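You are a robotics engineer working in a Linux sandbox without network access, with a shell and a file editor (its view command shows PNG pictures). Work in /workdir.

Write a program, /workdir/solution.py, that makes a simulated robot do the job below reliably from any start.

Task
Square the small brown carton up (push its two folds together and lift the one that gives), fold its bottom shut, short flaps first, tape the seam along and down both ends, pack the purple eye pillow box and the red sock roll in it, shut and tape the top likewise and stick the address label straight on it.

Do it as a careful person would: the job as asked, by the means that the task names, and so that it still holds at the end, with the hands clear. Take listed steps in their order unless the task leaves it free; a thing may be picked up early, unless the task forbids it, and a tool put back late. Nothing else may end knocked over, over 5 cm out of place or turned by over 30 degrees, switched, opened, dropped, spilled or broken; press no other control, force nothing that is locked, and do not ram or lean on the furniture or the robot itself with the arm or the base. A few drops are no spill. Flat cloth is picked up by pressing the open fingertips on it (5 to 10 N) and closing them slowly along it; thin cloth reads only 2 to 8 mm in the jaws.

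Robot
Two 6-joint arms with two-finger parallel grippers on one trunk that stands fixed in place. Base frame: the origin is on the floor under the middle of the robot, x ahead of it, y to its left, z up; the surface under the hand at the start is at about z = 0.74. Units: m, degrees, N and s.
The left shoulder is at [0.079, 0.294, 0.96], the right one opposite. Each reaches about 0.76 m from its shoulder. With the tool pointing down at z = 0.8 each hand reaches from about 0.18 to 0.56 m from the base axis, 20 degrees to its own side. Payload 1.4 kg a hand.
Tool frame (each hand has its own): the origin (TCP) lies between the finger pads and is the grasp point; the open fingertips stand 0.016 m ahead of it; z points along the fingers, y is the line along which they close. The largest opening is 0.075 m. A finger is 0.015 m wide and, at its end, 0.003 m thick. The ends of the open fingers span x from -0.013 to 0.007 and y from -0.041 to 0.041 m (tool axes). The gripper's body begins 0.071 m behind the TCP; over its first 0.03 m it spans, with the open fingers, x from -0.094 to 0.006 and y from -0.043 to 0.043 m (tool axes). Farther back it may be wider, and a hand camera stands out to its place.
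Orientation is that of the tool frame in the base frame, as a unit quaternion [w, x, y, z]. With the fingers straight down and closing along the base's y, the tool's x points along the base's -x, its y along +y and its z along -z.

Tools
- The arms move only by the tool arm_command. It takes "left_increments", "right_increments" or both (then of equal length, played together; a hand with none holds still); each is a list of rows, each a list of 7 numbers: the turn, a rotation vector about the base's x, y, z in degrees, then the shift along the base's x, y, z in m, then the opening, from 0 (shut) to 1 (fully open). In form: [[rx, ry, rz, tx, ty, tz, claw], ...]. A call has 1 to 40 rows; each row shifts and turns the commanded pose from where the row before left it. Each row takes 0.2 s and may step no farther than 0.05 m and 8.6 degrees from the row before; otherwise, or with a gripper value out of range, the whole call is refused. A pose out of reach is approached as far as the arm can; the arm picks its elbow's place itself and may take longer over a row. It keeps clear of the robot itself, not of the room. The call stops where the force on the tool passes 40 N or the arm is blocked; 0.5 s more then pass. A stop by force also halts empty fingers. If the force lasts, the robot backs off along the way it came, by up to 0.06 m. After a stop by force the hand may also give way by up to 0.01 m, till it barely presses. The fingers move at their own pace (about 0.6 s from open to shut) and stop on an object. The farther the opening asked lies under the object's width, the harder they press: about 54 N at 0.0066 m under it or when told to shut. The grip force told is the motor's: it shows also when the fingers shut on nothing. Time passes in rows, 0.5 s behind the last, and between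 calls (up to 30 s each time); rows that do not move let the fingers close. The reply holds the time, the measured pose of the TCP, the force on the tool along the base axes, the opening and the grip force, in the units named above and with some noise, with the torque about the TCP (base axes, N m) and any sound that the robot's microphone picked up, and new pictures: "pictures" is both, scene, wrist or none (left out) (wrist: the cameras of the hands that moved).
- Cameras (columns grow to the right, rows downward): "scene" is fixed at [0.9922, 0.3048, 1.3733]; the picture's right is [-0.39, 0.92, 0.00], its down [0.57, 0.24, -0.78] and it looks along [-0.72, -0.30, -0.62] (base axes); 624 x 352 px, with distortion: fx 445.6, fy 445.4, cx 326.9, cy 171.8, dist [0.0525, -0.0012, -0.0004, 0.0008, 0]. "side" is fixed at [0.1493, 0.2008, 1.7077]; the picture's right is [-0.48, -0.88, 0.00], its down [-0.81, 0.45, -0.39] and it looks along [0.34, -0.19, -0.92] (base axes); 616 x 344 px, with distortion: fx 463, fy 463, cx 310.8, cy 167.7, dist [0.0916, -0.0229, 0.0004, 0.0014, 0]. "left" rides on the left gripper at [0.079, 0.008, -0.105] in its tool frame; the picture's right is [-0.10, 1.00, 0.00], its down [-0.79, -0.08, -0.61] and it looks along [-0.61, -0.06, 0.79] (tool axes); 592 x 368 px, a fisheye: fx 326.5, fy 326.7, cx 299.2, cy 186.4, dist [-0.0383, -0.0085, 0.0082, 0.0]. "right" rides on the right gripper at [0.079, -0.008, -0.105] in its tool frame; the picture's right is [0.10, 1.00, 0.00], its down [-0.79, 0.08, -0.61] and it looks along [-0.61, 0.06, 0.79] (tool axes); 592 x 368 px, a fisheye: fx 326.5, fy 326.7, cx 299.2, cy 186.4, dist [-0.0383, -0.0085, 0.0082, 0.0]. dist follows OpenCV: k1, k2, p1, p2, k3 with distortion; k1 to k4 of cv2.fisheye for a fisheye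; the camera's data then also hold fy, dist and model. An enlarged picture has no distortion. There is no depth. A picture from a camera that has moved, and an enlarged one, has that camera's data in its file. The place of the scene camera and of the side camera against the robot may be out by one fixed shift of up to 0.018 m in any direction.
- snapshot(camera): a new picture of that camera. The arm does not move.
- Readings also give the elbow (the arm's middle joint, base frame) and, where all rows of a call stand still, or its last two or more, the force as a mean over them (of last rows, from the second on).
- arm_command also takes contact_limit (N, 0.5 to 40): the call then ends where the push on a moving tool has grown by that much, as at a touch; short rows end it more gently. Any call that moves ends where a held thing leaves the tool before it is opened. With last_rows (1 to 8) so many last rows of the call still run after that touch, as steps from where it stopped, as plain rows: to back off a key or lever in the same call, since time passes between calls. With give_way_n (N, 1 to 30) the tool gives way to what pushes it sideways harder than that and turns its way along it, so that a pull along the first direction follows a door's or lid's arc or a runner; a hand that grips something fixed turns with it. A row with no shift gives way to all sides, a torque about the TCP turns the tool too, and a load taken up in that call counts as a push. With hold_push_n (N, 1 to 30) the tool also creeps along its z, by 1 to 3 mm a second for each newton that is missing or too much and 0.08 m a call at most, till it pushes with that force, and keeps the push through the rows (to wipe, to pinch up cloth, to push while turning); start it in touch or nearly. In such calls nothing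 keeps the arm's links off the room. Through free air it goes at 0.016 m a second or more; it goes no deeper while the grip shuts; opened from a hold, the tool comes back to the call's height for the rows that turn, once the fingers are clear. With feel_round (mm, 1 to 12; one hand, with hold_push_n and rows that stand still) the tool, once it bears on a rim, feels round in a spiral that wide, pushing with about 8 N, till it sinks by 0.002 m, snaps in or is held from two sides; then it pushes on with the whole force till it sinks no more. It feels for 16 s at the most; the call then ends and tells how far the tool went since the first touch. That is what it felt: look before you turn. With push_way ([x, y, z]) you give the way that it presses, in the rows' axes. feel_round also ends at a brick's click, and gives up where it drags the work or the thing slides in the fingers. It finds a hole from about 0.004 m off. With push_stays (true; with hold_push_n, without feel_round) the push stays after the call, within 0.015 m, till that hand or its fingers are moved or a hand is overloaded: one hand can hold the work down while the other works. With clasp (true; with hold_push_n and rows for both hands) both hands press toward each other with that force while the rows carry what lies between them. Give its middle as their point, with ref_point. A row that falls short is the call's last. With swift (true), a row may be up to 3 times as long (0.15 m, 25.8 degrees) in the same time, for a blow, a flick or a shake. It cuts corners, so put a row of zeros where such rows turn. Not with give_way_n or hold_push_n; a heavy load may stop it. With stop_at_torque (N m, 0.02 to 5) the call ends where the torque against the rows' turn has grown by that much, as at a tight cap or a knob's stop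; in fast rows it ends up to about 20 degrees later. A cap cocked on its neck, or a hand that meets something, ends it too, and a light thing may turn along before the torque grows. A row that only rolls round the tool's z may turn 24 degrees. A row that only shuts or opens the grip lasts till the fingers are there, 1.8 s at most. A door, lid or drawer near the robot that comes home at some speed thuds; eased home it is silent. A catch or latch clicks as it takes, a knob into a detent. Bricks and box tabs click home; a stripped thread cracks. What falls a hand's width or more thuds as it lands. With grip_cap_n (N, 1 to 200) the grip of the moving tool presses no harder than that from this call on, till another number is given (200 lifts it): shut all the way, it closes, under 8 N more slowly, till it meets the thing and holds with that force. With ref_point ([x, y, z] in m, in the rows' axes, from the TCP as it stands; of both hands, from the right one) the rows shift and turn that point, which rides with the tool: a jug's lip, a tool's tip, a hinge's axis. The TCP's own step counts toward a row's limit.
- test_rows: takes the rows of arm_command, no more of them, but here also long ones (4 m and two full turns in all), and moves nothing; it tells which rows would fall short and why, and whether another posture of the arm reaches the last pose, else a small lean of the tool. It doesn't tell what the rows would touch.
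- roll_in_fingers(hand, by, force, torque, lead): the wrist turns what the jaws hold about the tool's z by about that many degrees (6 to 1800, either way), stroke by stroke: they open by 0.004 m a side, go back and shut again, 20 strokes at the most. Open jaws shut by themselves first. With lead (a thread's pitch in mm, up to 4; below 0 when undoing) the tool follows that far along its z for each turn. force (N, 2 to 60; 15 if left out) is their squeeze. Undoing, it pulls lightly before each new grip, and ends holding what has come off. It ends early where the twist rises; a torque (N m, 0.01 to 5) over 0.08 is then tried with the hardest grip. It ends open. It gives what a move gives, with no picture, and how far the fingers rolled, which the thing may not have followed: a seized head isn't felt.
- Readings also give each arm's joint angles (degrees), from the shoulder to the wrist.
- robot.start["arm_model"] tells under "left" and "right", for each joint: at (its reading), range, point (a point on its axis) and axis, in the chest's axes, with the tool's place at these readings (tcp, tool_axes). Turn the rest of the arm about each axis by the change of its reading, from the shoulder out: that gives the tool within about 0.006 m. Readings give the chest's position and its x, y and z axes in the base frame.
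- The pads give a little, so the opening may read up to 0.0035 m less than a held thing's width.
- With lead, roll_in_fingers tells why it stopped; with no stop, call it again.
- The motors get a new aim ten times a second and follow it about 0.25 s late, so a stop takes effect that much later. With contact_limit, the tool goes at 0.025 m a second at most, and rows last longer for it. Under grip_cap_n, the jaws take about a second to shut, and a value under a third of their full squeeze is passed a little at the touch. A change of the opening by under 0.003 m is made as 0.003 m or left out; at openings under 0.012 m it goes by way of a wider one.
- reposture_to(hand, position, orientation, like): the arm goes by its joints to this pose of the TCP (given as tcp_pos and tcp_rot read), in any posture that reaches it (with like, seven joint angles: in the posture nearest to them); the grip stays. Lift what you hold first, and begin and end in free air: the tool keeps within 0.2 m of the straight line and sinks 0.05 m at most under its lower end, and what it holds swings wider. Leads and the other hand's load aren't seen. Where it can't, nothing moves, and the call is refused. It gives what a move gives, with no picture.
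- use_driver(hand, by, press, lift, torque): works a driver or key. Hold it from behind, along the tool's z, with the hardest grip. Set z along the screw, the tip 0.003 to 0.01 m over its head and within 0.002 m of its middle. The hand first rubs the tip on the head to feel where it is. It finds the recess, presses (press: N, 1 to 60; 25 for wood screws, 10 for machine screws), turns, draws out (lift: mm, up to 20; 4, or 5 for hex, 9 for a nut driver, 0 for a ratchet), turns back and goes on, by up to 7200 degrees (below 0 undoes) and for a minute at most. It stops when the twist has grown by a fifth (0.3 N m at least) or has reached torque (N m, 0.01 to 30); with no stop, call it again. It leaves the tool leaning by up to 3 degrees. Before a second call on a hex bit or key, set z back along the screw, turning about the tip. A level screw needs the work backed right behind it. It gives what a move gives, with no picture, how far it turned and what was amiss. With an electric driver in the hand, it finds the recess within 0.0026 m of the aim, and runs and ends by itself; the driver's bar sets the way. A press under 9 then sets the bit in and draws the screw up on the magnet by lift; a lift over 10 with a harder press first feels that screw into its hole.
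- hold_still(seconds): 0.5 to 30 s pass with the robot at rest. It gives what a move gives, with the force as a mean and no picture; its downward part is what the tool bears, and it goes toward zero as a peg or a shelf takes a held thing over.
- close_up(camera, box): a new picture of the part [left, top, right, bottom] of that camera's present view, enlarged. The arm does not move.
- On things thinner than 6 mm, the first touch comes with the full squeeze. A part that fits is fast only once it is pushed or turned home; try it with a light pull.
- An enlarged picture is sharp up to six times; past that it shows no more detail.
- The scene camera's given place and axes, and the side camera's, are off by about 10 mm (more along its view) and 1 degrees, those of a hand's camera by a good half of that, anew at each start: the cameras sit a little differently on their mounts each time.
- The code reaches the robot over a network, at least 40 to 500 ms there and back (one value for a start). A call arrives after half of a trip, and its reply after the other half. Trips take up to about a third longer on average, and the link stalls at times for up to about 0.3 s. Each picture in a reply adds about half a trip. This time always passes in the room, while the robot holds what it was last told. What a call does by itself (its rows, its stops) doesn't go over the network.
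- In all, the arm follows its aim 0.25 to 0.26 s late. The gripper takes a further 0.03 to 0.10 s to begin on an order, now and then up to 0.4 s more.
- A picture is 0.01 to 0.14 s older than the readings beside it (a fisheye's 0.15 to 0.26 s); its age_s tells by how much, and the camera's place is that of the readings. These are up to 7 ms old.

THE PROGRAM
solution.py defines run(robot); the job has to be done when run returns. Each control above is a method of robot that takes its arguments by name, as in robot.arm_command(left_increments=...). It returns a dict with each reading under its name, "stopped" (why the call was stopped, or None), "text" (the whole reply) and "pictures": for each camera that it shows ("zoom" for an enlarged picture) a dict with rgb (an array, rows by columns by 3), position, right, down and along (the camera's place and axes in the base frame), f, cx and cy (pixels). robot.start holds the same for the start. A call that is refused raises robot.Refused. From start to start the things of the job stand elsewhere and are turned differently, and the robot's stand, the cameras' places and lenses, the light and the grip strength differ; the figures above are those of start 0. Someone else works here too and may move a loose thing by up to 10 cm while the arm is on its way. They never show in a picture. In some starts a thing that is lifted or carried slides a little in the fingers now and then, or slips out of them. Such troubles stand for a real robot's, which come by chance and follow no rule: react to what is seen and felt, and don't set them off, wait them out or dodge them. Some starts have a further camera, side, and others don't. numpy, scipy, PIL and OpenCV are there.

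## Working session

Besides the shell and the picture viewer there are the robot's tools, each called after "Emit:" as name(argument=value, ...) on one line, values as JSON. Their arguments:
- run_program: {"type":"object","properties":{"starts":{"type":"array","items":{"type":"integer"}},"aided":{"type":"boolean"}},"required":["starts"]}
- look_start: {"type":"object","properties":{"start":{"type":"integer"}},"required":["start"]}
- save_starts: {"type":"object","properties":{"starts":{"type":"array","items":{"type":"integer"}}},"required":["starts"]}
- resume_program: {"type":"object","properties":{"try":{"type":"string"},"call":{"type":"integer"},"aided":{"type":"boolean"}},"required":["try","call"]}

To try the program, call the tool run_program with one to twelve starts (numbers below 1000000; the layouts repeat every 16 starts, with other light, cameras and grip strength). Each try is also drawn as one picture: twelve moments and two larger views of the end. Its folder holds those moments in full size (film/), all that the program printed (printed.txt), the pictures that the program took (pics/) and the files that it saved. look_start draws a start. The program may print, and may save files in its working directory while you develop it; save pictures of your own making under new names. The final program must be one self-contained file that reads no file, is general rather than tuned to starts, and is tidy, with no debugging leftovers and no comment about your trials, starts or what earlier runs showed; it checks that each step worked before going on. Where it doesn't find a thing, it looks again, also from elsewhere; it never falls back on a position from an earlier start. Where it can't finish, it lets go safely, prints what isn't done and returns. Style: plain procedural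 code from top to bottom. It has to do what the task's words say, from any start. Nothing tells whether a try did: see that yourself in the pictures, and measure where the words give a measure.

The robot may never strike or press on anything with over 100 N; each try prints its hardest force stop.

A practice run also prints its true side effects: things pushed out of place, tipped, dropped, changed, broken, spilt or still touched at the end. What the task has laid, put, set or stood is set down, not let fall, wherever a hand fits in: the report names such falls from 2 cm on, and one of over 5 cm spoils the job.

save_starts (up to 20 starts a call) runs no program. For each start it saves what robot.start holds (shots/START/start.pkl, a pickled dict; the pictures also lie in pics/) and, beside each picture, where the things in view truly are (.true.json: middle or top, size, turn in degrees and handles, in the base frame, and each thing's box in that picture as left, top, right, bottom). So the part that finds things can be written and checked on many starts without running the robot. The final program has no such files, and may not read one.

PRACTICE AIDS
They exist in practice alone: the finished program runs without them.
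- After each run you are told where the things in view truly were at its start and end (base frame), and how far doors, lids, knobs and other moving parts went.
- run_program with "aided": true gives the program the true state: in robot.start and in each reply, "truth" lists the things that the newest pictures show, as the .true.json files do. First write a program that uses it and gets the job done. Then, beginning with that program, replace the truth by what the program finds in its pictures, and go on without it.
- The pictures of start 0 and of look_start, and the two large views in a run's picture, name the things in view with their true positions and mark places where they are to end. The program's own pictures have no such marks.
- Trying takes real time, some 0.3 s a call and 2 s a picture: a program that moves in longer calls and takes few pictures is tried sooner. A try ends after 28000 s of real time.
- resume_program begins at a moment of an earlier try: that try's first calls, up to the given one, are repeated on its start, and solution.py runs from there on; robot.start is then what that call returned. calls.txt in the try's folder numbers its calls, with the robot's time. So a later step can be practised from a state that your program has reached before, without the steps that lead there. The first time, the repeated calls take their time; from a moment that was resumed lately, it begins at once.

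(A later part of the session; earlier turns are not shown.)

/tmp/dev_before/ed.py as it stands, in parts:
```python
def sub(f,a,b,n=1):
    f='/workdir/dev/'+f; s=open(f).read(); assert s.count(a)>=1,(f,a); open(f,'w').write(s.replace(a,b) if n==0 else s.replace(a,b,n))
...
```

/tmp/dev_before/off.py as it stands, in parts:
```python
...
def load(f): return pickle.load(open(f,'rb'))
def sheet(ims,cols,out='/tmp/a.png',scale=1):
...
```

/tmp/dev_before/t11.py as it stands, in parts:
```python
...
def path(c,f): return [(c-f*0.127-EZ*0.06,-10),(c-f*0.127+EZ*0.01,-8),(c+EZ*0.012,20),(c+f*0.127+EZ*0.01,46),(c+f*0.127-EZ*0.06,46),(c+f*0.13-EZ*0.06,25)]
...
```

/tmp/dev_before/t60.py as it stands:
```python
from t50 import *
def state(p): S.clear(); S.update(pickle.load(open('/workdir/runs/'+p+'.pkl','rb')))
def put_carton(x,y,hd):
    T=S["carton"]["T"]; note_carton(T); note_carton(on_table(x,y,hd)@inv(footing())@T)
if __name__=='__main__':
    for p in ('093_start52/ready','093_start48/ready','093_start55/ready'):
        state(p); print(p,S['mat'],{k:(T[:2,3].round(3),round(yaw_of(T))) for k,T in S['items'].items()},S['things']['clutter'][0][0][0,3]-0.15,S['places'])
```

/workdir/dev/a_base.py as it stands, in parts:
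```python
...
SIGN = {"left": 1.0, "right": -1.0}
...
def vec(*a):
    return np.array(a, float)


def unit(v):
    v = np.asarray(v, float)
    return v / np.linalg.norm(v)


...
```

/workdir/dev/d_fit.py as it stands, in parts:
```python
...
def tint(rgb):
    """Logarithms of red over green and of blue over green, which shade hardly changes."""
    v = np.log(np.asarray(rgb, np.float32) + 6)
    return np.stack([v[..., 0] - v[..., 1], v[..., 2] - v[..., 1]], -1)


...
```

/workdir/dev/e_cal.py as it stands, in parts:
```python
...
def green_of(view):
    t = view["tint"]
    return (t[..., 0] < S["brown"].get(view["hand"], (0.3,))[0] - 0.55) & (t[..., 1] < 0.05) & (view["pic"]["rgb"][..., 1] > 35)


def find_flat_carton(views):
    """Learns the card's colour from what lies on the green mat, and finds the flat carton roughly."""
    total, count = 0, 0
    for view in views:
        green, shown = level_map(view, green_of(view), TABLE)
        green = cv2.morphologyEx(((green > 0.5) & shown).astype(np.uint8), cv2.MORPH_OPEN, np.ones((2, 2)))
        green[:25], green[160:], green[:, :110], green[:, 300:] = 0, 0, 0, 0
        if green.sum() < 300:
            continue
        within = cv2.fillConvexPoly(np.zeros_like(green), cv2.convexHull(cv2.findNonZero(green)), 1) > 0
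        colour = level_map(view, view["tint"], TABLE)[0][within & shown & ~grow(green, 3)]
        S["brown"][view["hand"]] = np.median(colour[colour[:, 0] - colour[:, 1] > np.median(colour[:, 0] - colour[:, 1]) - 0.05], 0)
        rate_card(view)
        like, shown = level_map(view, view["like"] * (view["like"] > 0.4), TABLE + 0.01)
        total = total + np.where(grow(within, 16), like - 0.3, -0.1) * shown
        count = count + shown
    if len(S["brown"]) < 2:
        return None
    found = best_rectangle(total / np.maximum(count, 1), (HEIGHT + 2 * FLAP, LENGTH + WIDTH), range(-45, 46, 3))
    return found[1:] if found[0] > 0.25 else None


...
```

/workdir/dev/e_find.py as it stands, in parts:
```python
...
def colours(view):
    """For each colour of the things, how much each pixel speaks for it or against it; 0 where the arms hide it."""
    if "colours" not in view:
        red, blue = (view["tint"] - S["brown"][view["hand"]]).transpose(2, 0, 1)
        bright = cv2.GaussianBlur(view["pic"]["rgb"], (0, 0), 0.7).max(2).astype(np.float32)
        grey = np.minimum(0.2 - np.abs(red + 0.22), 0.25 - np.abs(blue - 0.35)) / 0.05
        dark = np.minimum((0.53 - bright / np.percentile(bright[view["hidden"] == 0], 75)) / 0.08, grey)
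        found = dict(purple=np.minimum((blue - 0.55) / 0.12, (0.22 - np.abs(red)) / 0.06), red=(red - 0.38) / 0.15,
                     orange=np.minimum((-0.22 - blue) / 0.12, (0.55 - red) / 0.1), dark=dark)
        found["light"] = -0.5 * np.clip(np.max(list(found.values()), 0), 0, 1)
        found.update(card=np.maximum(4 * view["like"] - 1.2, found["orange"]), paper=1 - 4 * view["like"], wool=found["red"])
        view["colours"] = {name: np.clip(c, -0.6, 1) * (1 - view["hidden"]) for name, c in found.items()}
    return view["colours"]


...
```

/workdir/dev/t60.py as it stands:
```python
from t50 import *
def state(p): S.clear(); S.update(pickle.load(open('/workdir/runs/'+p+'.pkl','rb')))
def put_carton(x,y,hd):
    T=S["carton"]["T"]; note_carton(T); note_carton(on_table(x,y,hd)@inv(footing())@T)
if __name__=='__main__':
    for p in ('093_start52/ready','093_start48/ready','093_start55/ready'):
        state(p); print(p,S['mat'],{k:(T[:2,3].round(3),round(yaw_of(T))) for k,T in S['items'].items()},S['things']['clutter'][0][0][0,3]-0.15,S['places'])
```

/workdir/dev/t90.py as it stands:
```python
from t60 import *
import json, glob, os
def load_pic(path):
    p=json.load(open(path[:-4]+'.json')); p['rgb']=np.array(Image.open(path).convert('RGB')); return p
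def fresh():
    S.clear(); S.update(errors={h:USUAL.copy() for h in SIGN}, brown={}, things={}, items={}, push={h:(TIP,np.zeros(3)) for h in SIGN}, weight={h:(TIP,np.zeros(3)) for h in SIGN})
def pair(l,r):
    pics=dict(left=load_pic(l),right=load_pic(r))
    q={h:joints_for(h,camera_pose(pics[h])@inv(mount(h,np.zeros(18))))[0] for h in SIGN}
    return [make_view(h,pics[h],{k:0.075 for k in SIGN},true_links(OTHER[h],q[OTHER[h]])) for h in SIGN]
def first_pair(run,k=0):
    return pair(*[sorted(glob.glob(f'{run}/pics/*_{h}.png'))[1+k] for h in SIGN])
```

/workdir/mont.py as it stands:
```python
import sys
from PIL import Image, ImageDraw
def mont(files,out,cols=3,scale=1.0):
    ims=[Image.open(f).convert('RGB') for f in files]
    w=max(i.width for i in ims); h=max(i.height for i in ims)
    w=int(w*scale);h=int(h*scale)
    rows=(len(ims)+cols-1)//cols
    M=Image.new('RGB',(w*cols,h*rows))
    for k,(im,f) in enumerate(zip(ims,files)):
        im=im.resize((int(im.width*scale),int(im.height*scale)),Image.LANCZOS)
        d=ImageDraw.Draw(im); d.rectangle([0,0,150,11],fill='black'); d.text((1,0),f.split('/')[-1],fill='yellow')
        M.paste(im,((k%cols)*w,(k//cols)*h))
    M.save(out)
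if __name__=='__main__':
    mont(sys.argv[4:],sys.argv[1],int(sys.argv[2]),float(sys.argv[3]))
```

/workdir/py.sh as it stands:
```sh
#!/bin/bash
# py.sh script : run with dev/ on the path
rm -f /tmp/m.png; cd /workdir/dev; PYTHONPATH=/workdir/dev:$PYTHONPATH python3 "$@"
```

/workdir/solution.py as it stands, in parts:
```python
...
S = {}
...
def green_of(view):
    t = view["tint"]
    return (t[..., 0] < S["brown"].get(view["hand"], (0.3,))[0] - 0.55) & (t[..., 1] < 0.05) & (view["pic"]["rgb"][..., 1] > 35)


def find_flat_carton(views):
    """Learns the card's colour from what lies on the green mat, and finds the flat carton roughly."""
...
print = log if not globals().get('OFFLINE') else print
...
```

```bash
cd /workdir; grep -c audit runs/126_start176/solution.py; grep -n "audit" runs/126_start176/solution.py; grep -h pitched runs/126_start*/log.txt | head; grep -c raised runs/126_start176/solution.py; diff <(cat dev/[a-i]_*.py) runs/126_start176/solution.py | head -80; ls -la runs | tail -30 | cut -c30-; cat > /tmp/a.py <<'E'
from t90 import *
fresh()
for k in (0,1):
    vs=first_pair('/workdir/runs/126_start191',k)
    print(find_flat_carton(vs),S['brown'])
    sheet([v['pic']['rgb'] for v in vs]+[(green_of(v)*255).astype(np.uint8) for v in vs]+[(v['like']*255).astype(np.uint8) for v in vs],2,'/tmp/m%d.png'%k,0.6)
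E
./py.sh /tmp/a.py; python3 mont.py /tmp/m.png 2 1 /tmp/m0.png /tmp/m1.png
```

```text
3
231:        audit(h, poses)  # dev
2778:    st=[x for x in traceback.extract_stack() if x.name not in ('move','travel','settle','audit','site','follow','way','<lambda>')]
2780:def audit(h,poses):
9
2548a2549,2803
> 
> 
> # ---- development helpers
> import pickle, time
> from PIL import Image
> np.set_printoptions(precision=4, suppress=True, linewidth=200)
> def shot(name, cam, box=None):
>     r = S['robot'].snapshot(camera=cam) if box is None else S['robot'].close_up(camera=cam, box=[int(b) for b in box])
>     p = dict(list(r['pictures'].values())[0])
>     Image.fromarray(p['rgb']).save(f'z_{name}.png')
>     S['truth'] = r.get('truth')
>     pickle.dump(dict(pic=p, reply={k: v for k, v in S['reply'].items() if k != 'pictures'}, truth=r.get('truth')), open(f'z_{name}.pkl', 'wb'))
>     return p
> def cam0(cam):
>     if 'cams' not in S: S['cams'] = {}
>     if cam not in S['cams']:
>         S['cams'][cam] = S['robot'].start.get('pictures', {}).get(cam) or S['robot'].snapshot(camera=cam)['pictures'][cam]
>     return S['cams'][cam]
> def zoom(name, cam, centre, half):
>     p = cam0(cam); T = camera_pose(p)
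>     c = project(p, T, np.array(centre, float)); h = half * p['f'] / np.linalg.norm(np.array(centre) - T[:3, 3])
>     H, W = p['rgb'].shape[:2]
>     return shot(name, cam, [max(0, c[0] - h), max(0, c[1] - h), min(W, c[0] + h), min(H, c[1] + h)])
> def truth(name):
>     for t in S.get('truth') or []:
>         if t['name'].endswith(name): return t
> def angles():
>     out = []
>     for t in S.get('truth') or []:
>         n = t['name'].replace('small brown carton', 'C')
>         if 'now' in t: out.append(''.join(w[0] for w in n.split()[1:]) + '=%.0f' % t['now'])
>         elif n == 'C': out.insert(0, 'C %s yaw %s tilt %s' % (t['centre'], t['yaw'], t['tilt']))
>     return ' '.join(out[:1] + sorted(out[1:]))
> def say(tag, *hands):
>     r = S['reply']
>     for h in hands:
>         M, G = tool(h), S['goal'][h]
>         print(tag, h[0], 't', r['time'], 'p', M[:3, 3], 'err', ((M[:3, 3] - G[:3, 3]) * 1000).round(1), round(gap(M, G)[1], 1), 'F', r[h + '_wrist_force'], 'w', r[h + '_grip_width'], 'm %.0f' % joints(h, M)[1], (r['stopped'] or '')[:90])
> def log(*a):
>     with open('log.txt', 'a') as f: f.write(' '.join(str(x) for x in a) + '\n')
> print = log if not globals().get('OFFLINE') else print
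> 
> def true_place():
>     S['truth'] = S['robot'].start['truth']
>     b = truth('back wall'); c = truth('back top flap')['centre']; a = truth('left wall')['centre']
>     d = np.array(a) - b['centre']; yaw = math.degrees(math.atan2(d[1], d[0])) - 90
>     m = np.array(b['centre']) + unit(d * (1, 1, 0)) * 0.075
>     return vec(m[0], m[1], yaw)
> def save_state(name='state'):
>     pickle.dump({k: v for k, v in S.items() if k not in ('robot', 'views', 'cams')} | {'reply': {k: v for k, v in S['reply'].items() if k != 'pictures'}}, open(name + '.pkl', 'wb'))
> 
> def load_state(robot, path):
>     S.clear(); S.update(pickle.load(open('/workdir/runs/' + path + '.pkl', 'rb'))); S['robot'] = Seen(robot)
>     if 'left_tcp_pos' in robot.start: S['reply'] = robot.start
>     S.setdefault('push', {h: (TIP, np.zeros(3)) for h in SIGN}); S.setdefault('weight', {h: (TIP, np.zeros(3)) for h in SIGN})
>     S.setdefault('heard',[]); S.setdefault('looking',set()); S.setdefault('astray',set()); S.setdefault('held', {h: None for h in SIGN})
>     if 'drag' not in S:
>         S['drag'] = {}; S['lead'] = {}; S['told'] = {}; take_stock(SIGN)
> def draw_fit(v, slabs, C=None, inner=True, name=None):
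>     C = v['C'] if C is None else C
>     im = v['pic']['rgb'].copy(); hid = v['hidden'] > 0; im[hid] = im[hid] // 4 * 3 + np.uint8([0, 0, 50])
>     e = find_edges(v, C, slabs, 3)
>     if e:
>         for f, n, o, w in zip(e['found'], e['normal'], e['offset'], e['weight']):
>             u = f - n * o; cv2.circle(im, (int(round(u[0])), int(round(u[1]))), 1, (0, 255, 0) if w > 0 and abs(o) < 1.8 else (255, 0, 0), -1)
>     if name: Image.fromarray(im).save(f'z_{name}.png')
>     return im
> def keep_view(name, hand):
>     v = look(hand); Image.fromarray(v['pic']['rgb']).save(f'z_{name}.png')
>     pickle.dump(dict(pic=dict(v['pic']), C=v['C'], T=v['T'], q=v['q'], hand=hand), open(f'z_{name}.pkl', 'wb')); return v
> def keep_zoom(name, hand, centre, half, aspect=0.65):
>     p = cam0(hand); C = tool(hand) @ mount(hand, S['errors'][hand]); c = project(p, C, np.array(centre, float)); h = half * p['f'] / np.linalg.norm(centre - C[:3, 3])
>     box = [int(x) for x in (max(0, c[0] - h), max(0, c[1] - h * aspect), min(591, c[0] + h), min(367, c[1] + h * aspect))]
>     z = dict(list(S['robot'].close_up(camera=hand, box=box)['pictures'].values())[0]); Image.fromarray(z['rgb']).save(f'z_{name}.png')
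>     N = tool(hand) ; told = read_pose(S['reply'], hand) @ mount(hand, np.zeros(18))
>     pickle.dump(dict(pic=z, C=C @ inv(told) @ camera_pose(z), T=N, hand=hand), open(f'z_{name}.pkl', 'wb'))
> ROLLER_=vec(0.141,-0.0495,0)
> NAMES=['front','left','back','right']
> def true_carton(tr=None, quiet=True):
096 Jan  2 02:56 123_start151
096 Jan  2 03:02 123_start152
096 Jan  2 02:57 123_start153
096 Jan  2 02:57 123_start154
096 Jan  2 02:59 123_start155
096 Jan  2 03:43 124_start156
096 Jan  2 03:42 124_start157
096 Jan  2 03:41 124_start158
096 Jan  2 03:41 124_start159
096 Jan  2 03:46 124_start160
096 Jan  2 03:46 124_start161
096 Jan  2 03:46 124_start162
096 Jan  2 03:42 124_start163
096 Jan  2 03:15 124_start172
096 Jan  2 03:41 124_start173
096 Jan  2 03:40 124_start174
096 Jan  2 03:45 124_start175
096 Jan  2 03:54 125_start172
096 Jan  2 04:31 126_start176
096 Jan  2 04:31 126_start177
096 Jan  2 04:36 126_start179
096 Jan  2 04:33 126_start181
096 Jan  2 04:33 126_start183
096 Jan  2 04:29 126_start184
096 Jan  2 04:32 126_start185
096 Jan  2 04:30 126_start187
096 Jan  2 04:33 126_start188
096 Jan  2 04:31 126_start189
096 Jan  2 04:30 126_start190
096 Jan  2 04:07 126_start191
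None {'left': array([-0.5555,  0.1912], dtype=float32), 'right': array([ 0.3382, -0.4408], dtype=float32)}
(np.float64(0.356), np.float64(-0.020000000000000018), 15) {'left': array([-0.5555,  0.1912], dtype=float32), 'right': array([ 0.3335, -0.4318], dtype=float32)}
```

View /tmp/m.png

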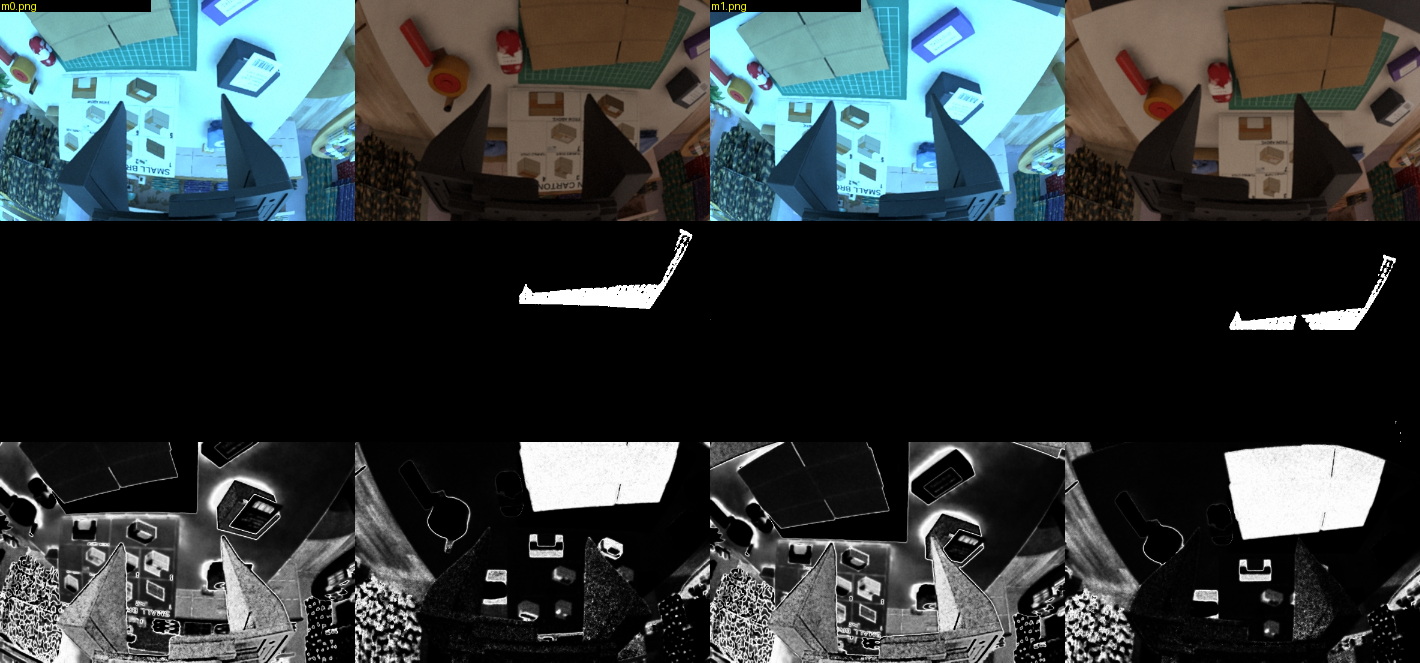

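```bash
cd /workdir
cat > /tmp/a.py <<'E'
from t90 import *
rows={}
for f in sorted(glob.glob('/workdir/runs/*/ready.pkl')):
    run=os.path.dirname(f); st=run.split('start')[1]
    try:
        d=load(f); fresh(); vs=first_pair(run)
    except Exception as e: continue
    if 'brown' not in d: continue
    for v in vs:
        m=cv2.erode(v['arms'],np.ones((41,41)))>0; m[:200]=0
        g=np.median(v['tint'][m],0); rgb=np.median(v['pic']['rgb'][m],0)
        rows[st,v['hand']]=np.r_[d['brown'][v['hand']],g,rgb,m.sum()]
A=np.array(list(rows.values())); print(len(A))
for k in sorted(rows,key=lambda k:rows[k][0])[:8]+sorted(rows,key=lambda k:rows[k][0])[-5:]: print(k,rows[k].round(2))
D=A[:,:2]-A[:,2:4]; print(np.percentile(A,[0,5,50,95,100],axis=0).round(2)); print(np.percentile(D,[0,5,50,95,100],axis=0).round(2))
E
./py.sh /tmp/a.py
```

```text
132
('88', 'left') [    0.18    -0.29    -0.02     0.02    52.      53.      54.   33360.  ]
('89', 'right') [    0.19    -0.32     0.02    -0.01    41.      41.      41.   33272.  ]
('121', 'right') [    0.2     -0.35     0.08    -0.09    38.      35.      31.   33272.  ]
('135', 'right') [    0.2     -0.33     0.06    -0.06    46.      43.      41.   33272.  ]
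('135', 'left') [    0.21    -0.37     0.06    -0.09    55.      52.      47.   33360.  ]
('88', 'right') [    0.21    -0.34     0.03    -0.05    36.      35.      33.   33272.  ]
('123', 'right') [    0.21    -0.32     0.08    -0.06    36.      33.      31.   33272.  ]
('172', 'right') [    0.21    -0.32     0.06    -0.03    42.      40.      38.   33272.  ]
('96', 'right') [    0.32    -0.43     0.16    -0.15    54.      45.      39.   33272.  ]
('177', 'left') [    0.33    -0.45     0.16    -0.15    45.      38.      32.   33360.  ]
('90', 'right') [    0.33    -0.42     0.18    -0.14    41.      34.      28.   33272.  ]
('117', 'left') [    0.34    -0.45     0.18    -0.18    39.      31.      25.   33360.  ]
('118', 'left') [    0.38    -0.44     0.24    -0.18    42.      32.      26.   33360.  ]
[[    0.18    -0.46    -0.02    -0.2     29.      24.      21.   33272.  ]
 [    0.21    -0.43     0.06    -0.17    33.55    29.      24.55 33272.  ]
 [    0.26    -0.38     0.12    -0.1     42.      37.      33.   33316.  ]
 [    0.31    -0.31     0.18    -0.02    55.      48.      44.9  33360.  ]
 [    0.38    -0.29     0.24     0.02    63.      57.      57.   33360.  ]]
[[ 0.09 -0.34]
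 [ 0.11 -0.32]
 [ 0.14 -0.27]
 [ 0.18 -0.24]
 [ 0.2  -0.21]]
```

Emit:
save_starts(starts=[1000,1001,1002,1003,1004,1005,1006,1007,1008,1009,1010,1011,1012,1013,1014,1015,1016,1017,1018,191])

```text
shots/1000: start.pkl, pics/000_scene.true.json, pics/000_right.true.json, pics/000_left.true.json, pics/000_side.true.json
shots/1001: start.pkl, pics/000_scene.true.json, pics/000_right.true.json, pics/000_left.true.json, pics/000_side.true.json
shots/1002: start.pkl, pics/000_scene.true.json, pics/000_right.true.json, pics/000_left.true.json, pics/000_side.true.json
shots/1003: start.pkl, pics/000_scene.true.json, pics/000_right.true.json, pics/000_left.true.json, pics/000_side.true.json
shots/1004: start.pkl, pics/000_scene.true.json, pics/000_right.true.json, pics/000_left.true.json, pics/000_side.true.json
shots/1005: start.pkl, pics/000_scene.true.json, pics/000_right.true.json, pics/000_left.true.json, pics/000_side.true.json
shots/1006: start.pkl, pics/000_scene.true.json, pics/000_right.true.json, pics/000_left.true.json, pics/000_side.true.json
shots/1007: start.pkl, pics/000_scene.true.json, pics/000_right.true.json, pics/000_left.true.json, pics/000_side.true.json
shots/1008: start.pkl, pics/000_scene.true.json, pics/000_right.true.json, pics/000_left.true.json, pics/000_side.true.json
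shots/1009: start.pkl, pics/000_scene.true.json, pics/000_right.true.json, pics/000_left.true.json, pics/000_side.true.json
shots/1010: start.pkl, pics/000_scene.true.json, pics/000_right.true.json, pics/000_left.true.json, pics/000_side.true.json
shots/1011: start.pkl, pics/000_scene.true.json, pics/000_right.true.json, pics/000_left.true.json, pics/000_side.true.json
shots/1012: start.pkl, pics/000_scene.true.json, pics/000_right.true.json, pics/000_left.true.json, pics/000_side.true.json
shots/1013: start.pkl, pics/000_scene.true.json, pics/000_right.true.json, pics/000_left.true.json, pics/000_side.true.json
shots/1014: start.pkl, pics/000_scene.true.json, pics/000_right.true.json, pics/000_left.true.json, pics/000_side.true.json
shots/1015: start.pkl, pics/000_scene.true.json, pics/000_right.true.json, pics/000_left.true.json, pics/000_side.true.json
shots/1016: start.pkl, pics/000_scene.true.json, pics/000_right.true.json, pics/000_left.true.json, pics/000_side.true.json
shots/1017: start.pkl, pics/000_scene.true.json, pics/000_right.true.json, pics/000_left.true.json, pics/000_side.true.json
shots/1018: start.pkl, pics/000_scene.true.json, pics/000_right.true.json, pics/000_left.true.json, pics/000_side.true.json
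shots/191: start.pkl, pics/000_scene.true.json, pics/000_right.true.json, pics/000_left.true.json, pics/000_side.true.json
```

Emit:
save_starts(starts=[1019,1020,1021,1022,1023,1024,1025,1026,1027,1028,1029,1030,1031,1032,1033,1034,1035,1036,1037,1038])

```text
shots/1019: start.pkl, pics/000_scene.true.json, pics/000_right.true.json, pics/000_left.true.json, pics/000_side.true.json
shots/1020: start.pkl, pics/000_scene.true.json, pics/000_right.true.json, pics/000_left.true.json, pics/000_side.true.json
shots/1021: start.pkl, pics/000_scene.true.json, pics/000_right.true.json, pics/000_left.true.json, pics/000_side.true.json
shots/1022: start.pkl, pics/000_scene.true.json, pics/000_right.true.json, pics/000_left.true.json, pics/000_side.true.json
shots/1023: start.pkl, pics/000_scene.true.json, pics/000_right.true.json, pics/000_left.true.json, pics/000_side.true.json
shots/1024: start.pkl, pics/000_scene.true.json, pics/000_right.true.json, pics/000_left.true.json, pics/000_side.true.json
shots/1025: start.pkl, pics/000_scene.true.json, pics/000_right.true.json, pics/000_left.true.json, pics/000_side.true.json
shots/1026: start.pkl, pics/000_scene.true.json, pics/000_right.true.json, pics/000_left.true.json, pics/000_side.true.json
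shots/1027: start.pkl, pics/000_scene.true.json, pics/000_right.true.json, pics/000_left.true.json, pics/000_side.true.json
shots/1028: start.pkl, pics/000_scene.true.json, pics/000_right.true.json, pics/000_left.true.json, pics/000_side.true.json
shots/1029: start.pkl, pics/000_scene.true.json, pics/000_right.true.json, pics/000_left.true.json, pics/000_side.true.json
shots/1030: start.pkl, pics/000_scene.true.json, pics/000_right.true.json, pics/000_left.true.json, pics/000_side.true.json
shots/1031: start.pkl, pics/000_scene.true.json, pics/000_right.true.json, pics/000_left.true.json, pics/000_side.true.json
shots/1032: start.pkl, pics/000_scene.true.json, pics/000_right.true.json, pics/000_left.true.json, pics/000_side.true.json
shots/1033: start.pkl, pics/000_scene.true.json, pics/000_right.true.json, pics/000_left.true.json, pics/000_side.true.json
shots/1034: start.pkl, pics/000_scene.true.json, pics/000_right.true.json, pics/000_left.true.json, pics/000_side.true.json
shots/1035: start.pkl, pics/000_scene.true.json, pics/000_right.true.json, pics/000_left.true.json, pics/000_side.true.json
shots/1036: start.pkl, pics/000_scene.true.json, pics/000_right.true.json, pics/000_left.true.json, pics/000_side.true.json
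shots/1037: start.pkl, pics/000_scene.true.json, pics/000_right.true.json, pics/000_left.true.json, pics/000_side.true.json
shots/1038: start.pkl, pics/000_scene.true.json, pics/000_right.true.json, pics/000_left.true.json, pics/000_side.true.json
```

Emit:
save_starts(starts=[1039,1055,1071,1087,1103,1119,1135,1151,1167,1183,1199,1215,1231,1247,1263,1279,1295,1311,1327,1343])

```text
shots/1039: start.pkl, pics/000_scene.true.json, pics/000_right.true.json, pics/000_left.true.json, pics/000_side.true.json
shots/1055: start.pkl, pics/000_scene.true.json, pics/000_right.true.json, pics/000_left.true.json, pics/000_side.true.json
shots/1071: start.pkl, pics/000_scene.true.json, pics/000_right.true.json, pics/000_left.true.json, pics/000_side.true.json
shots/1087: start.pkl, pics/000_scene.true.json, pics/000_right.true.json, pics/000_left.true.json, pics/000_side.true.json
shots/1103: start.pkl, pics/000_scene.true.json, pics/000_right.true.json, pics/000_left.true.json, pics/000_side.true.json
shots/1119: start.pkl, pics/000_scene.true.json, pics/000_right.true.json, pics/000_left.true.json, pics/000_side.true.json
shots/1135: start.pkl, pics/000_scene.true.json, pics/000_right.true.json, pics/000_left.true.json, pics/000_side.true.json
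shots/1151: start.pkl, pics/000_scene.true.json, pics/000_right.true.json, pics/000_left.true.json, pics/000_side.true.json
shots/1167: start.pkl, pics/000_scene.true.json, pics/000_right.true.json, pics/000_left.true.json, pics/000_side.true.json
shots/1183: start.pkl, pics/000_scene.true.json, pics/000_right.true.json, pics/000_left.true.json, pics/000_side.true.json
shots/1199: start.pkl, pics/000_scene.true.json, pics/000_right.true.json, pics/000_left.true.json, pics/000_side.true.json
shots/1215: start.pkl, pics/000_scene.true.json, pics/000_right.true.json, pics/000_left.true.json, pics/000_side.true.json
shots/1231: start.pkl, pics/000_scene.true.json, pics/000_right.true.json, pics/000_left.true.json, pics/000_side.true.json
shots/1247: start.pkl, pics/000_scene.true.json, pics/000_right.true.json, pics/000_left.true.json, pics/000_side.true.json
shots/1263: start.pkl, pics/000_scene.true.json, pics/000_right.true.json, pics/000_left.true.json, pics/000_side.true.json
shots/1279: start.pkl, pics/000_scene.true.json, pics/000_right.true.json, pics/000_left.true.json, pics/000_side.true.json
shots/1295: start.pkl, pics/000_scene.true.json, pics/000_right.true.json, pics/000_left.true.json, pics/000_side.true.json
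shots/1311: start.pkl, pics/000_scene.true.json, pics/000_right.true.json, pics/000_left.true.json, pics/000_side.true.json
shots/1327: start.pkl, pics/000_scene.true.json, pics/000_right.true.json, pics/000_left.true.json, pics/000_side.true.json
shots/1343: start.pkl, pics/000_scene.true.json, pics/000_right.true.json, pics/000_left.true.json, pics/000_side.true.json
```

```bash
cd /workdir; cat > /tmp/a.py <<'E'
from t90 import *
rows={}
for run in sorted(glob.glob('/workdir/runs/*_start*'))+sorted(glob.glob('/workdir/shots/*')):
    st=int(run.split('/')[-1].split('start')[-1])
    if (st,'left') in rows or not os.path.exists(run+'/pics/000_left.png'): continue
    if load_pic(run+'/pics/000_left.png')['position'][2]<1.0: continue
    for h in SIGN:
        rgb=load_pic(run+f'/pics/000_{h}.png')['rgb']; m=np.s_[330:360,150:450]
        rows[st,h]=np.r_[np.median(tint(rgb)[m],(0,1)),np.median(rgb[m],(0,1)),np.median(rgb,(0,1)),(rgb.max(2)>250).mean()]
A=np.array(list(rows.values())); print(len(A))
for j in (0,6,8):
  for k in sorted(rows,key=lambda k:rows[k][j])[:4]+sorted(rows,key=lambda k:rows[k][j])[-4:]: print(k,rows[k].round(2))
  print()
E
./py.sh /tmp/a.py
```

```text
330
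(191, 'left') [ -0.62   0.32  31.    63.    89.   114.   176.   196.     0.4 ]
(88, 'left') [ -0.03   0.03  44.    45.    47.   134.   113.    90.     0.  ]
(1034, 'right') [ -0.02  -0.05  50.    51.    48.   138.   115.    81.     0.01]
(89, 'right') [  0.    -0.02  49.    50.    50.   139.   116.    87.     0.  ]
(0, 'left') [  0.19  -0.14  47.    38.    32.   158.   110.    74.     0.07]
(118, 'left') [  0.22  -0.17  51.    40.    33.   146.   101.    75.     0.  ]
(2, 'left') [  0.23  -0.14  56.    43.    37.   164.   110.    75.     0.15]
(4, 'left') [  0.23  -0.15  60.    47.    40.   187.   132.    87.     0.07]

(191, 'right') [ 0.18 -0.12 26.   20.   17.   86.   60.   39.    0.  ]
(1279, 'right') [ 0.13 -0.11 28.   25.   22.   97.   72.   50.    0.  ]
(6, 'right') [  0.12  -0.12 119.    98.    77.   117.    87.    61.     0.  ]
(1027, 'right') [  0.11  -0.07  42.    37.    35.   119.    88.    62.     0.  ]
(135, 'left') [  0.04  -0.09 107.   101.    84.   186.   158.   121.     0.1 ]
(87, 'left') [  0.13  -0.14  73.    64.    55.   212.   165.   112.     0.26]
(181, 'right') [  0.13  -0.1   64.    55.    49.   215.   165.   120.     0.27]
(191, 'left') [ -0.62   0.32  31.    63.    89.   114.   176.   196.     0.4 ]

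(81, 'left') [  0.11  -0.1   41.    37.    34.   142.   111.    86.     0.  ]
(83, 'right') [  0.12  -0.15  43.    38.    33.   145.   110.    74.     0.  ]
(87, 'right') [  0.12  -0.16  45.    40.    34.   165.   130.    92.     0.  ]
(90, 'right') [  0.15  -0.11  43.    36.    32.   134.    97.    65.     0.  ]
(6, 'left') [  0.13  -0.1   71.    62.    59.   187.   143.   120.     0.25]
(87, 'left') [  0.13  -0.14  73.    64.    55.   212.   165.   112.     0.26]
(181, 'right') [  0.13  -0.1   64.    55.    49.   215.   165.   120.     0.27]
(191, 'left') [ -0.62   0.32  31.    63.    89.   114.   176.   196.     0.4 ]
```

```bash
cd /workdir; cat > /tmp/e.py <<'E'
from ed import *
sub('e_cal.py','''    t = view["tint"]
    return (t[..., 0] < S["brown"].get(view["hand"], (0.3,))[0] - 0.55) & (t[..., 1] < 0.05) & (view["pic"]["rgb"][..., 1] > 35)
''','''    red, blue = (view["tint"] - S["brown"][view["hand"]]).transpose(2, 0, 1)
    return (red < -0.53) & (blue < 0.43) & (view["pic"]["rgb"][..., 1] > 35)
''')
sub('e_cal.py','''    """Learns the card's colour from what lies on the green mat, and finds the flat carton roughly."""
    total, count = 0, 0
    for view in views:
''','''    """Learns the card's colour, first against the grey gripper, then from what lies on the green mat, and finds the flat carton roughly."""
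    total, count = 0, 0
    for view in views:
        S["brown"][view["hand"]] = np.median(view["tint"][cv2.erode(view["arms"], np.ones((41, 41))) > 0], 0) + (0.15, -0.28)
''')
sub('e_cal.py','''        if green.sum() < 300:
            continue
''','''        if green.sum() < 300:
            return None
''')
sub('e_cal.py','''    if len(S["brown"]) < 2:
        return None
''','')
E
cat dev/ed.py; cp dev/e_cal.py /tmp/e_cal_old.py; cat > /tmp/a.py <<'E'
from t90 import *
out={}
for run in sorted(glob.glob('/workdir/runs/1[0-2][0-9]_start*')):
    st=int(run.split('start')[1])
    if st in out or load_pic(run+'/pics/000_left.png')['position'][2]<1.0 if os.path.exists(run+'/pics/000_left.png') else True: continue
    fresh(); p=None
    try:
      for k in range(3):
        p=find_flat_carton(first_pair(run,k))
        if p is not None: break
    except IndexError: pass
    out[st]=(k,p,dict(S['brown']))
pickle.dump(out,open(sys.argv[1],'wb')); print(len(out))
E
./py.sh /tmp/a.py /tmp/old.pkl; ./py.sh /tmp/e.py;  ./py.sh /tmp/a.py /tmp/new.pkl; python3 - <<'E'
import pickle,numpy as np
a,b=[pickle.load(open(f'/tmp/{n}.pkl','rb')) for n in ('old','new')]
from collections import Counter
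print(Counter((a[s][0],b[s][0]) for s in a))
for s in a:
    d=max(np.abs(a[s][2][h]-b[s][2][h]).max() for h in a[s][2])
    if a[s][0]!=b[s][0] or a[s][1] is None or b[s][1] is None or d>0.01 or (np.abs(np.array(a[s][1])-b[s][1])>(0.009,0.009,4)).any(): print(s,a[s],'\n   ',b[s])
E
```

```text
def sub(f,a,b,n=1):
    f='/workdir/dev/'+f; s=open(f).read(); assert s.count(a)>=1,(f,a); open(f,'w').write(s.replace(a,b) if n==0 else s.replace(a,b,n))
def redef(f,name,new):
    import re
    f='/workdir/dev/'+f; s=open(f).read(); m=re.search(r'^def '+name+r'\(.*?(?=^\S|\Z)(?<=\n)',s,re.S|re.M)
    start=s.index('def '+name+'('); assert start==0 or s[start-1]=='\n'
    m=re.compile(r'\n\n\n(?=\S)|\n*\Z').search(s,start); open(f,'w').write(s[:start]+new.strip('\n')+s[m.start():] if new else s[:start].rstrip('\n')+s[m.start():])
90
90
Counter({(0, 0): 87, (1, 1): 1, (0, 1): 1, (1, 0): 1})
97 (0, (np.float64(0.45199999999999996), np.float64(-0.052000000000000046), -6), {'left': array([ 0.2631213 , -0.32167765], dtype=float32), 'right': array([ 0.28579998, -0.30071056], dtype=float32)}) 
    (0, (np.float64(0.44800000000000006), np.float64(-0.09600000000000009), -6), {'left': array([ 0.2630921, -0.321611 ], dtype=float32), 'right': array([ 0.28578937, -0.30071056], dtype=float32)})
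139 (0, (np.float64(0.45999999999999996), np.float64(-0.03600000000000003), 0), {'left': array([ 0.23006588, -0.37672257], dtype=float32), 'right': array([ 0.29162157, -0.4007119 ], dtype=float32)}) 
    (0, (np.float64(0.45999999999999996), np.float64(-0.04800000000000004), 0), {'left': array([ 0.22994024, -0.37667036], dtype=float32), 'right': array([ 0.3039646 , -0.40415287], dtype=float32)})
145 (0, (np.float64(0.42800000000000005), np.float64(-0.05600000000000005), 0), {'left': array([ 0.2402156, -0.3907711], dtype=float32), 'right': array([ 0.18474542, -0.3774104 ], dtype=float32)}) 
    (0, (np.float64(0.42800000000000005), np.float64(-0.10399999999999998), 0), {'left': array([ 0.24021628, -0.39074326], dtype=float32), 'right': array([ 0.18471786, -0.37733507], dtype=float32)})
149 (0, (np.float64(0.488), np.float64(-0.02400000000000002), -15), {'left': array([ 0.19558267, -0.333936  ], dtype=float32), 'right': array([ 0.17589614, -0.31262738], dtype=float32)}) 
    (0, (np.float64(0.508), np.float64(-0.02400000000000002), -6), {'left': array([ 0.1955972, -0.3338342], dtype=float32), 'right': array([ 0.17582963, -0.3120322 ], dtype=float32)})
175 (0, (np.float64(0.332), np.float64(-0.03600000000000003), 15), {'left': array([ 0.27618065, -0.352273  ], dtype=float32), 'right': array([ 0.24640849, -0.3402397 ], dtype=float32)}) 
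    (1, (np.float64(0.348), np.float64(-0.020000000000000018), 12), {'left': array([ 0.27768117, -0.3534112 ], dtype=float32), 'right': array([ 0.23954964, -0.33914435], dtype=float32)})
191 (1, (np.float64(0.356), np.float64(-0.020000000000000018), 15), {'left': array([-0.55552185,  0.19117399], dtype=float32), 'right': array([ 0.3335465 , -0.43178225], dtype=float32)}) 
    (0, (np.float64(0.344), np.float64(-0.028000000000000025), 15), {'left': array([-0.39094296, -0.00404126], dtype=float32), 'right': array([ 0.34108752, -0.4421001 ], dtype=float32)})
```

```bash
cd /workdir; cat > /tmp/a.py <<'E'
from t90 import *
out={}
def truth_of(st):
    tr=json.load(open(f'/workdir/shots/{st%16}/pics/000_scene.true.json'))
    tr=tr if isinstance(tr,list) else list(tr.values())[0]
    d={t['name'].replace('small brown carton ', ''): t for t in tr}
    b=d['back wall']; e=np.array(d['left wall']['centre'])-b['centre']; m=np.array(b['centre'])+unit(e*(1,1,0))*0.075
    return vec(m[0],m[1],math.degrees(math.atan2(e[1],e[0]))-90)
for run in sorted(glob.glob('/workdir/runs/1[0-2][0-9]_start*')):
    st=int(run.split('start')[1])
    if st in out or load_pic(run+'/pics/000_left.png')['position'][2]<1.0 if os.path.exists(run+'/pics/000_left.png') else True: continue
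    fresh(); p=None; S['errors']={h:np.zeros(18) for h in SIGN}
    try:
      for k in range(3):
        p=find_flat_carton(first_pair(run,k))
        if p is not None: break
    except IndexError: pass
    out[st]=(k,p and np.array(p)-truth_of(st))
for st in sorted(out,key=lambda s:s%16):
    k,e=out[st]
    if k or e is None or np.hypot(*e[:2])>0.04 or abs(e[2])>8: print(st,st%16,k,e)
E=np.array([e for k,e in out.values() if e is not None]); print(np.percentile(E,[0,10,50,90,100],axis=0))
E
./py.sh /tmp/a.py; cp dev/e_cal.py /tmp/e_cal_new.py; cp /tmp/e_cal_old.py dev/e_cal.py; ./py.sh /tmp/a.py; cp /tmp/e_cal_new.py dev/e_cal.py
```

```text
Traceback (most recent call last):
  File "/tmp/a.py", line 18, in <module>
    out[st]=(k,p and np.array(p)-truth_of(st))
                                 ~~~~~~~~^^^^
  File "/tmp/a.py", line 6, in truth_of
    d={t['name'].replace('small brown carton ', ''): t for t in tr}
                                                                ^^
TypeError: 'float' object is not iterable
Traceback (most recent call last):
  File "/tmp/a.py", line 18, in <module>
    out[st]=(k,p and np.array(p)-truth_of(st))
                                 ~~~~~~~~^^^^
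  File "/tmp/a.py", line 6, in truth_of
    d={t['name'].replace('small brown carton ', ''): t for t in tr}
                                                                ^^
TypeError: 'float' object is not iterable
```

```bash
cd /workdir; python3 -c "
import json; d=json.load(open('shots/0/pics/000_scene.true.json')); print({k:type(v) for k,v in d.items()})"; sed -i 's/tr=tr if isinstance(tr,list) else list(tr.values())\[0\]/tr=[v for v in tr.values() if isinstance(v,list) and v and isinstance(v[0],dict)][0]/' /tmp/a.py; ./py.sh /tmp/a.py; cp /tmp/e_cal_old.py dev/e_cal.py; ./py.sh /tmp/a.py; cp /tmp/e_cal_new.py dev/e_cal.py
```

```text
{'time_s': <class 'float'>, 'things': <class 'list'>}
145 1 0 [-0.037   0.0241  9.9721]
149 5 0 [ 0.0337 -0.0281  5.6991]
88 8 0 [ -0.0085   0.0117 -14.0863]
127 15 1 [0.0084 0.0082 4.7229]
175 15 1 [0.0164 0.0122 1.7229]
[[ -0.037   -0.034  -14.0863]
 [ -0.0157  -0.026   -3.0069]
 [  0.0041  -0.004    0.4077]
 [  0.0223   0.0132   4.3511]
 [  0.0337   0.0328   9.9721]]
145 1 0 [-0.037   0.0241  9.9721]
88 8 0 [ -0.0085   0.0117 -14.0863]
127 15 1 [0.0084 0.0082 4.7229]
191 15 1 [0.0164 0.0162 4.7229]
[[ -0.037   -0.034  -14.0863]
 [ -0.0133  -0.0255  -3.069 ]
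 [  0.0038  -0.004    0.4077]
 [  0.0223   0.0168   4.7229]
 [  0.0266   0.0328   9.9721]]
```

```bash
cd /workdir; cat > /tmp/a.py <<'E'
from t90 import *
fresh(); S['errors']={h:np.zeros(18) for h in SIGN}
run='/workdir/runs/126_start191'
vs=first_pair(run,0); print(find_flat_carton(vs),S['brown'])
ims=[]
for l in ('008','024'):
    v=pair(f'{run}/pics/{l}_left.png',f'{run}/pics/009_right.png')[0]; c=colours(v)
    ims+=[v['pic']['rgb'],(v['like']*255).astype(np.uint8),np.dstack([(np.clip(c[k],0,1)*255).astype(np.uint8) for k in ('red','dark','purple')])]
    for name,(x,y) in dict(card=(200,90),card2=(130,60),purple=(400,30),purple2=(345,75),feeder=(400,135),table=(330,180),mat=(280,100)).items():
        if l=='008': print(name,v['pic']['rgb'][y,x],v['tint'][y,x],v['tint'][y,x]-S['brown']['left'])
sheet(ims,3,'/tmp/m.png',0.8)
E
./py.sh /tmp/a.py
```

```text
(np.float64(0.344), np.float64(-0.028000000000000025), 12) {'left': array([-0.391, -0.004], dtype=float32), 'right': array([ 0.3412, -0.4421], dtype=float32)}
card [111 169 173] [-0.4027  0.0167] [-0.0117  0.0207]
card2 [118 176 174] [-0.3782 -0.0055] [ 0.0128 -0.0015]
purple [ 46  73 170] [-0.4117  0.7885] [-0.0207  0.7925]
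purple2 [ 70 105 231] [-0.3873  0.7467] [0.0037 0.7507]
feeder [ 37  78 119] [-0.6931  0.3895] [-0.3021  0.3935]
table [160 253 253] [-0.4487  0.    ] [-0.0577  0.004 ]
mat [128 193 191] [-0.3955 -0.0152] [-0.0045 -0.0112]
```

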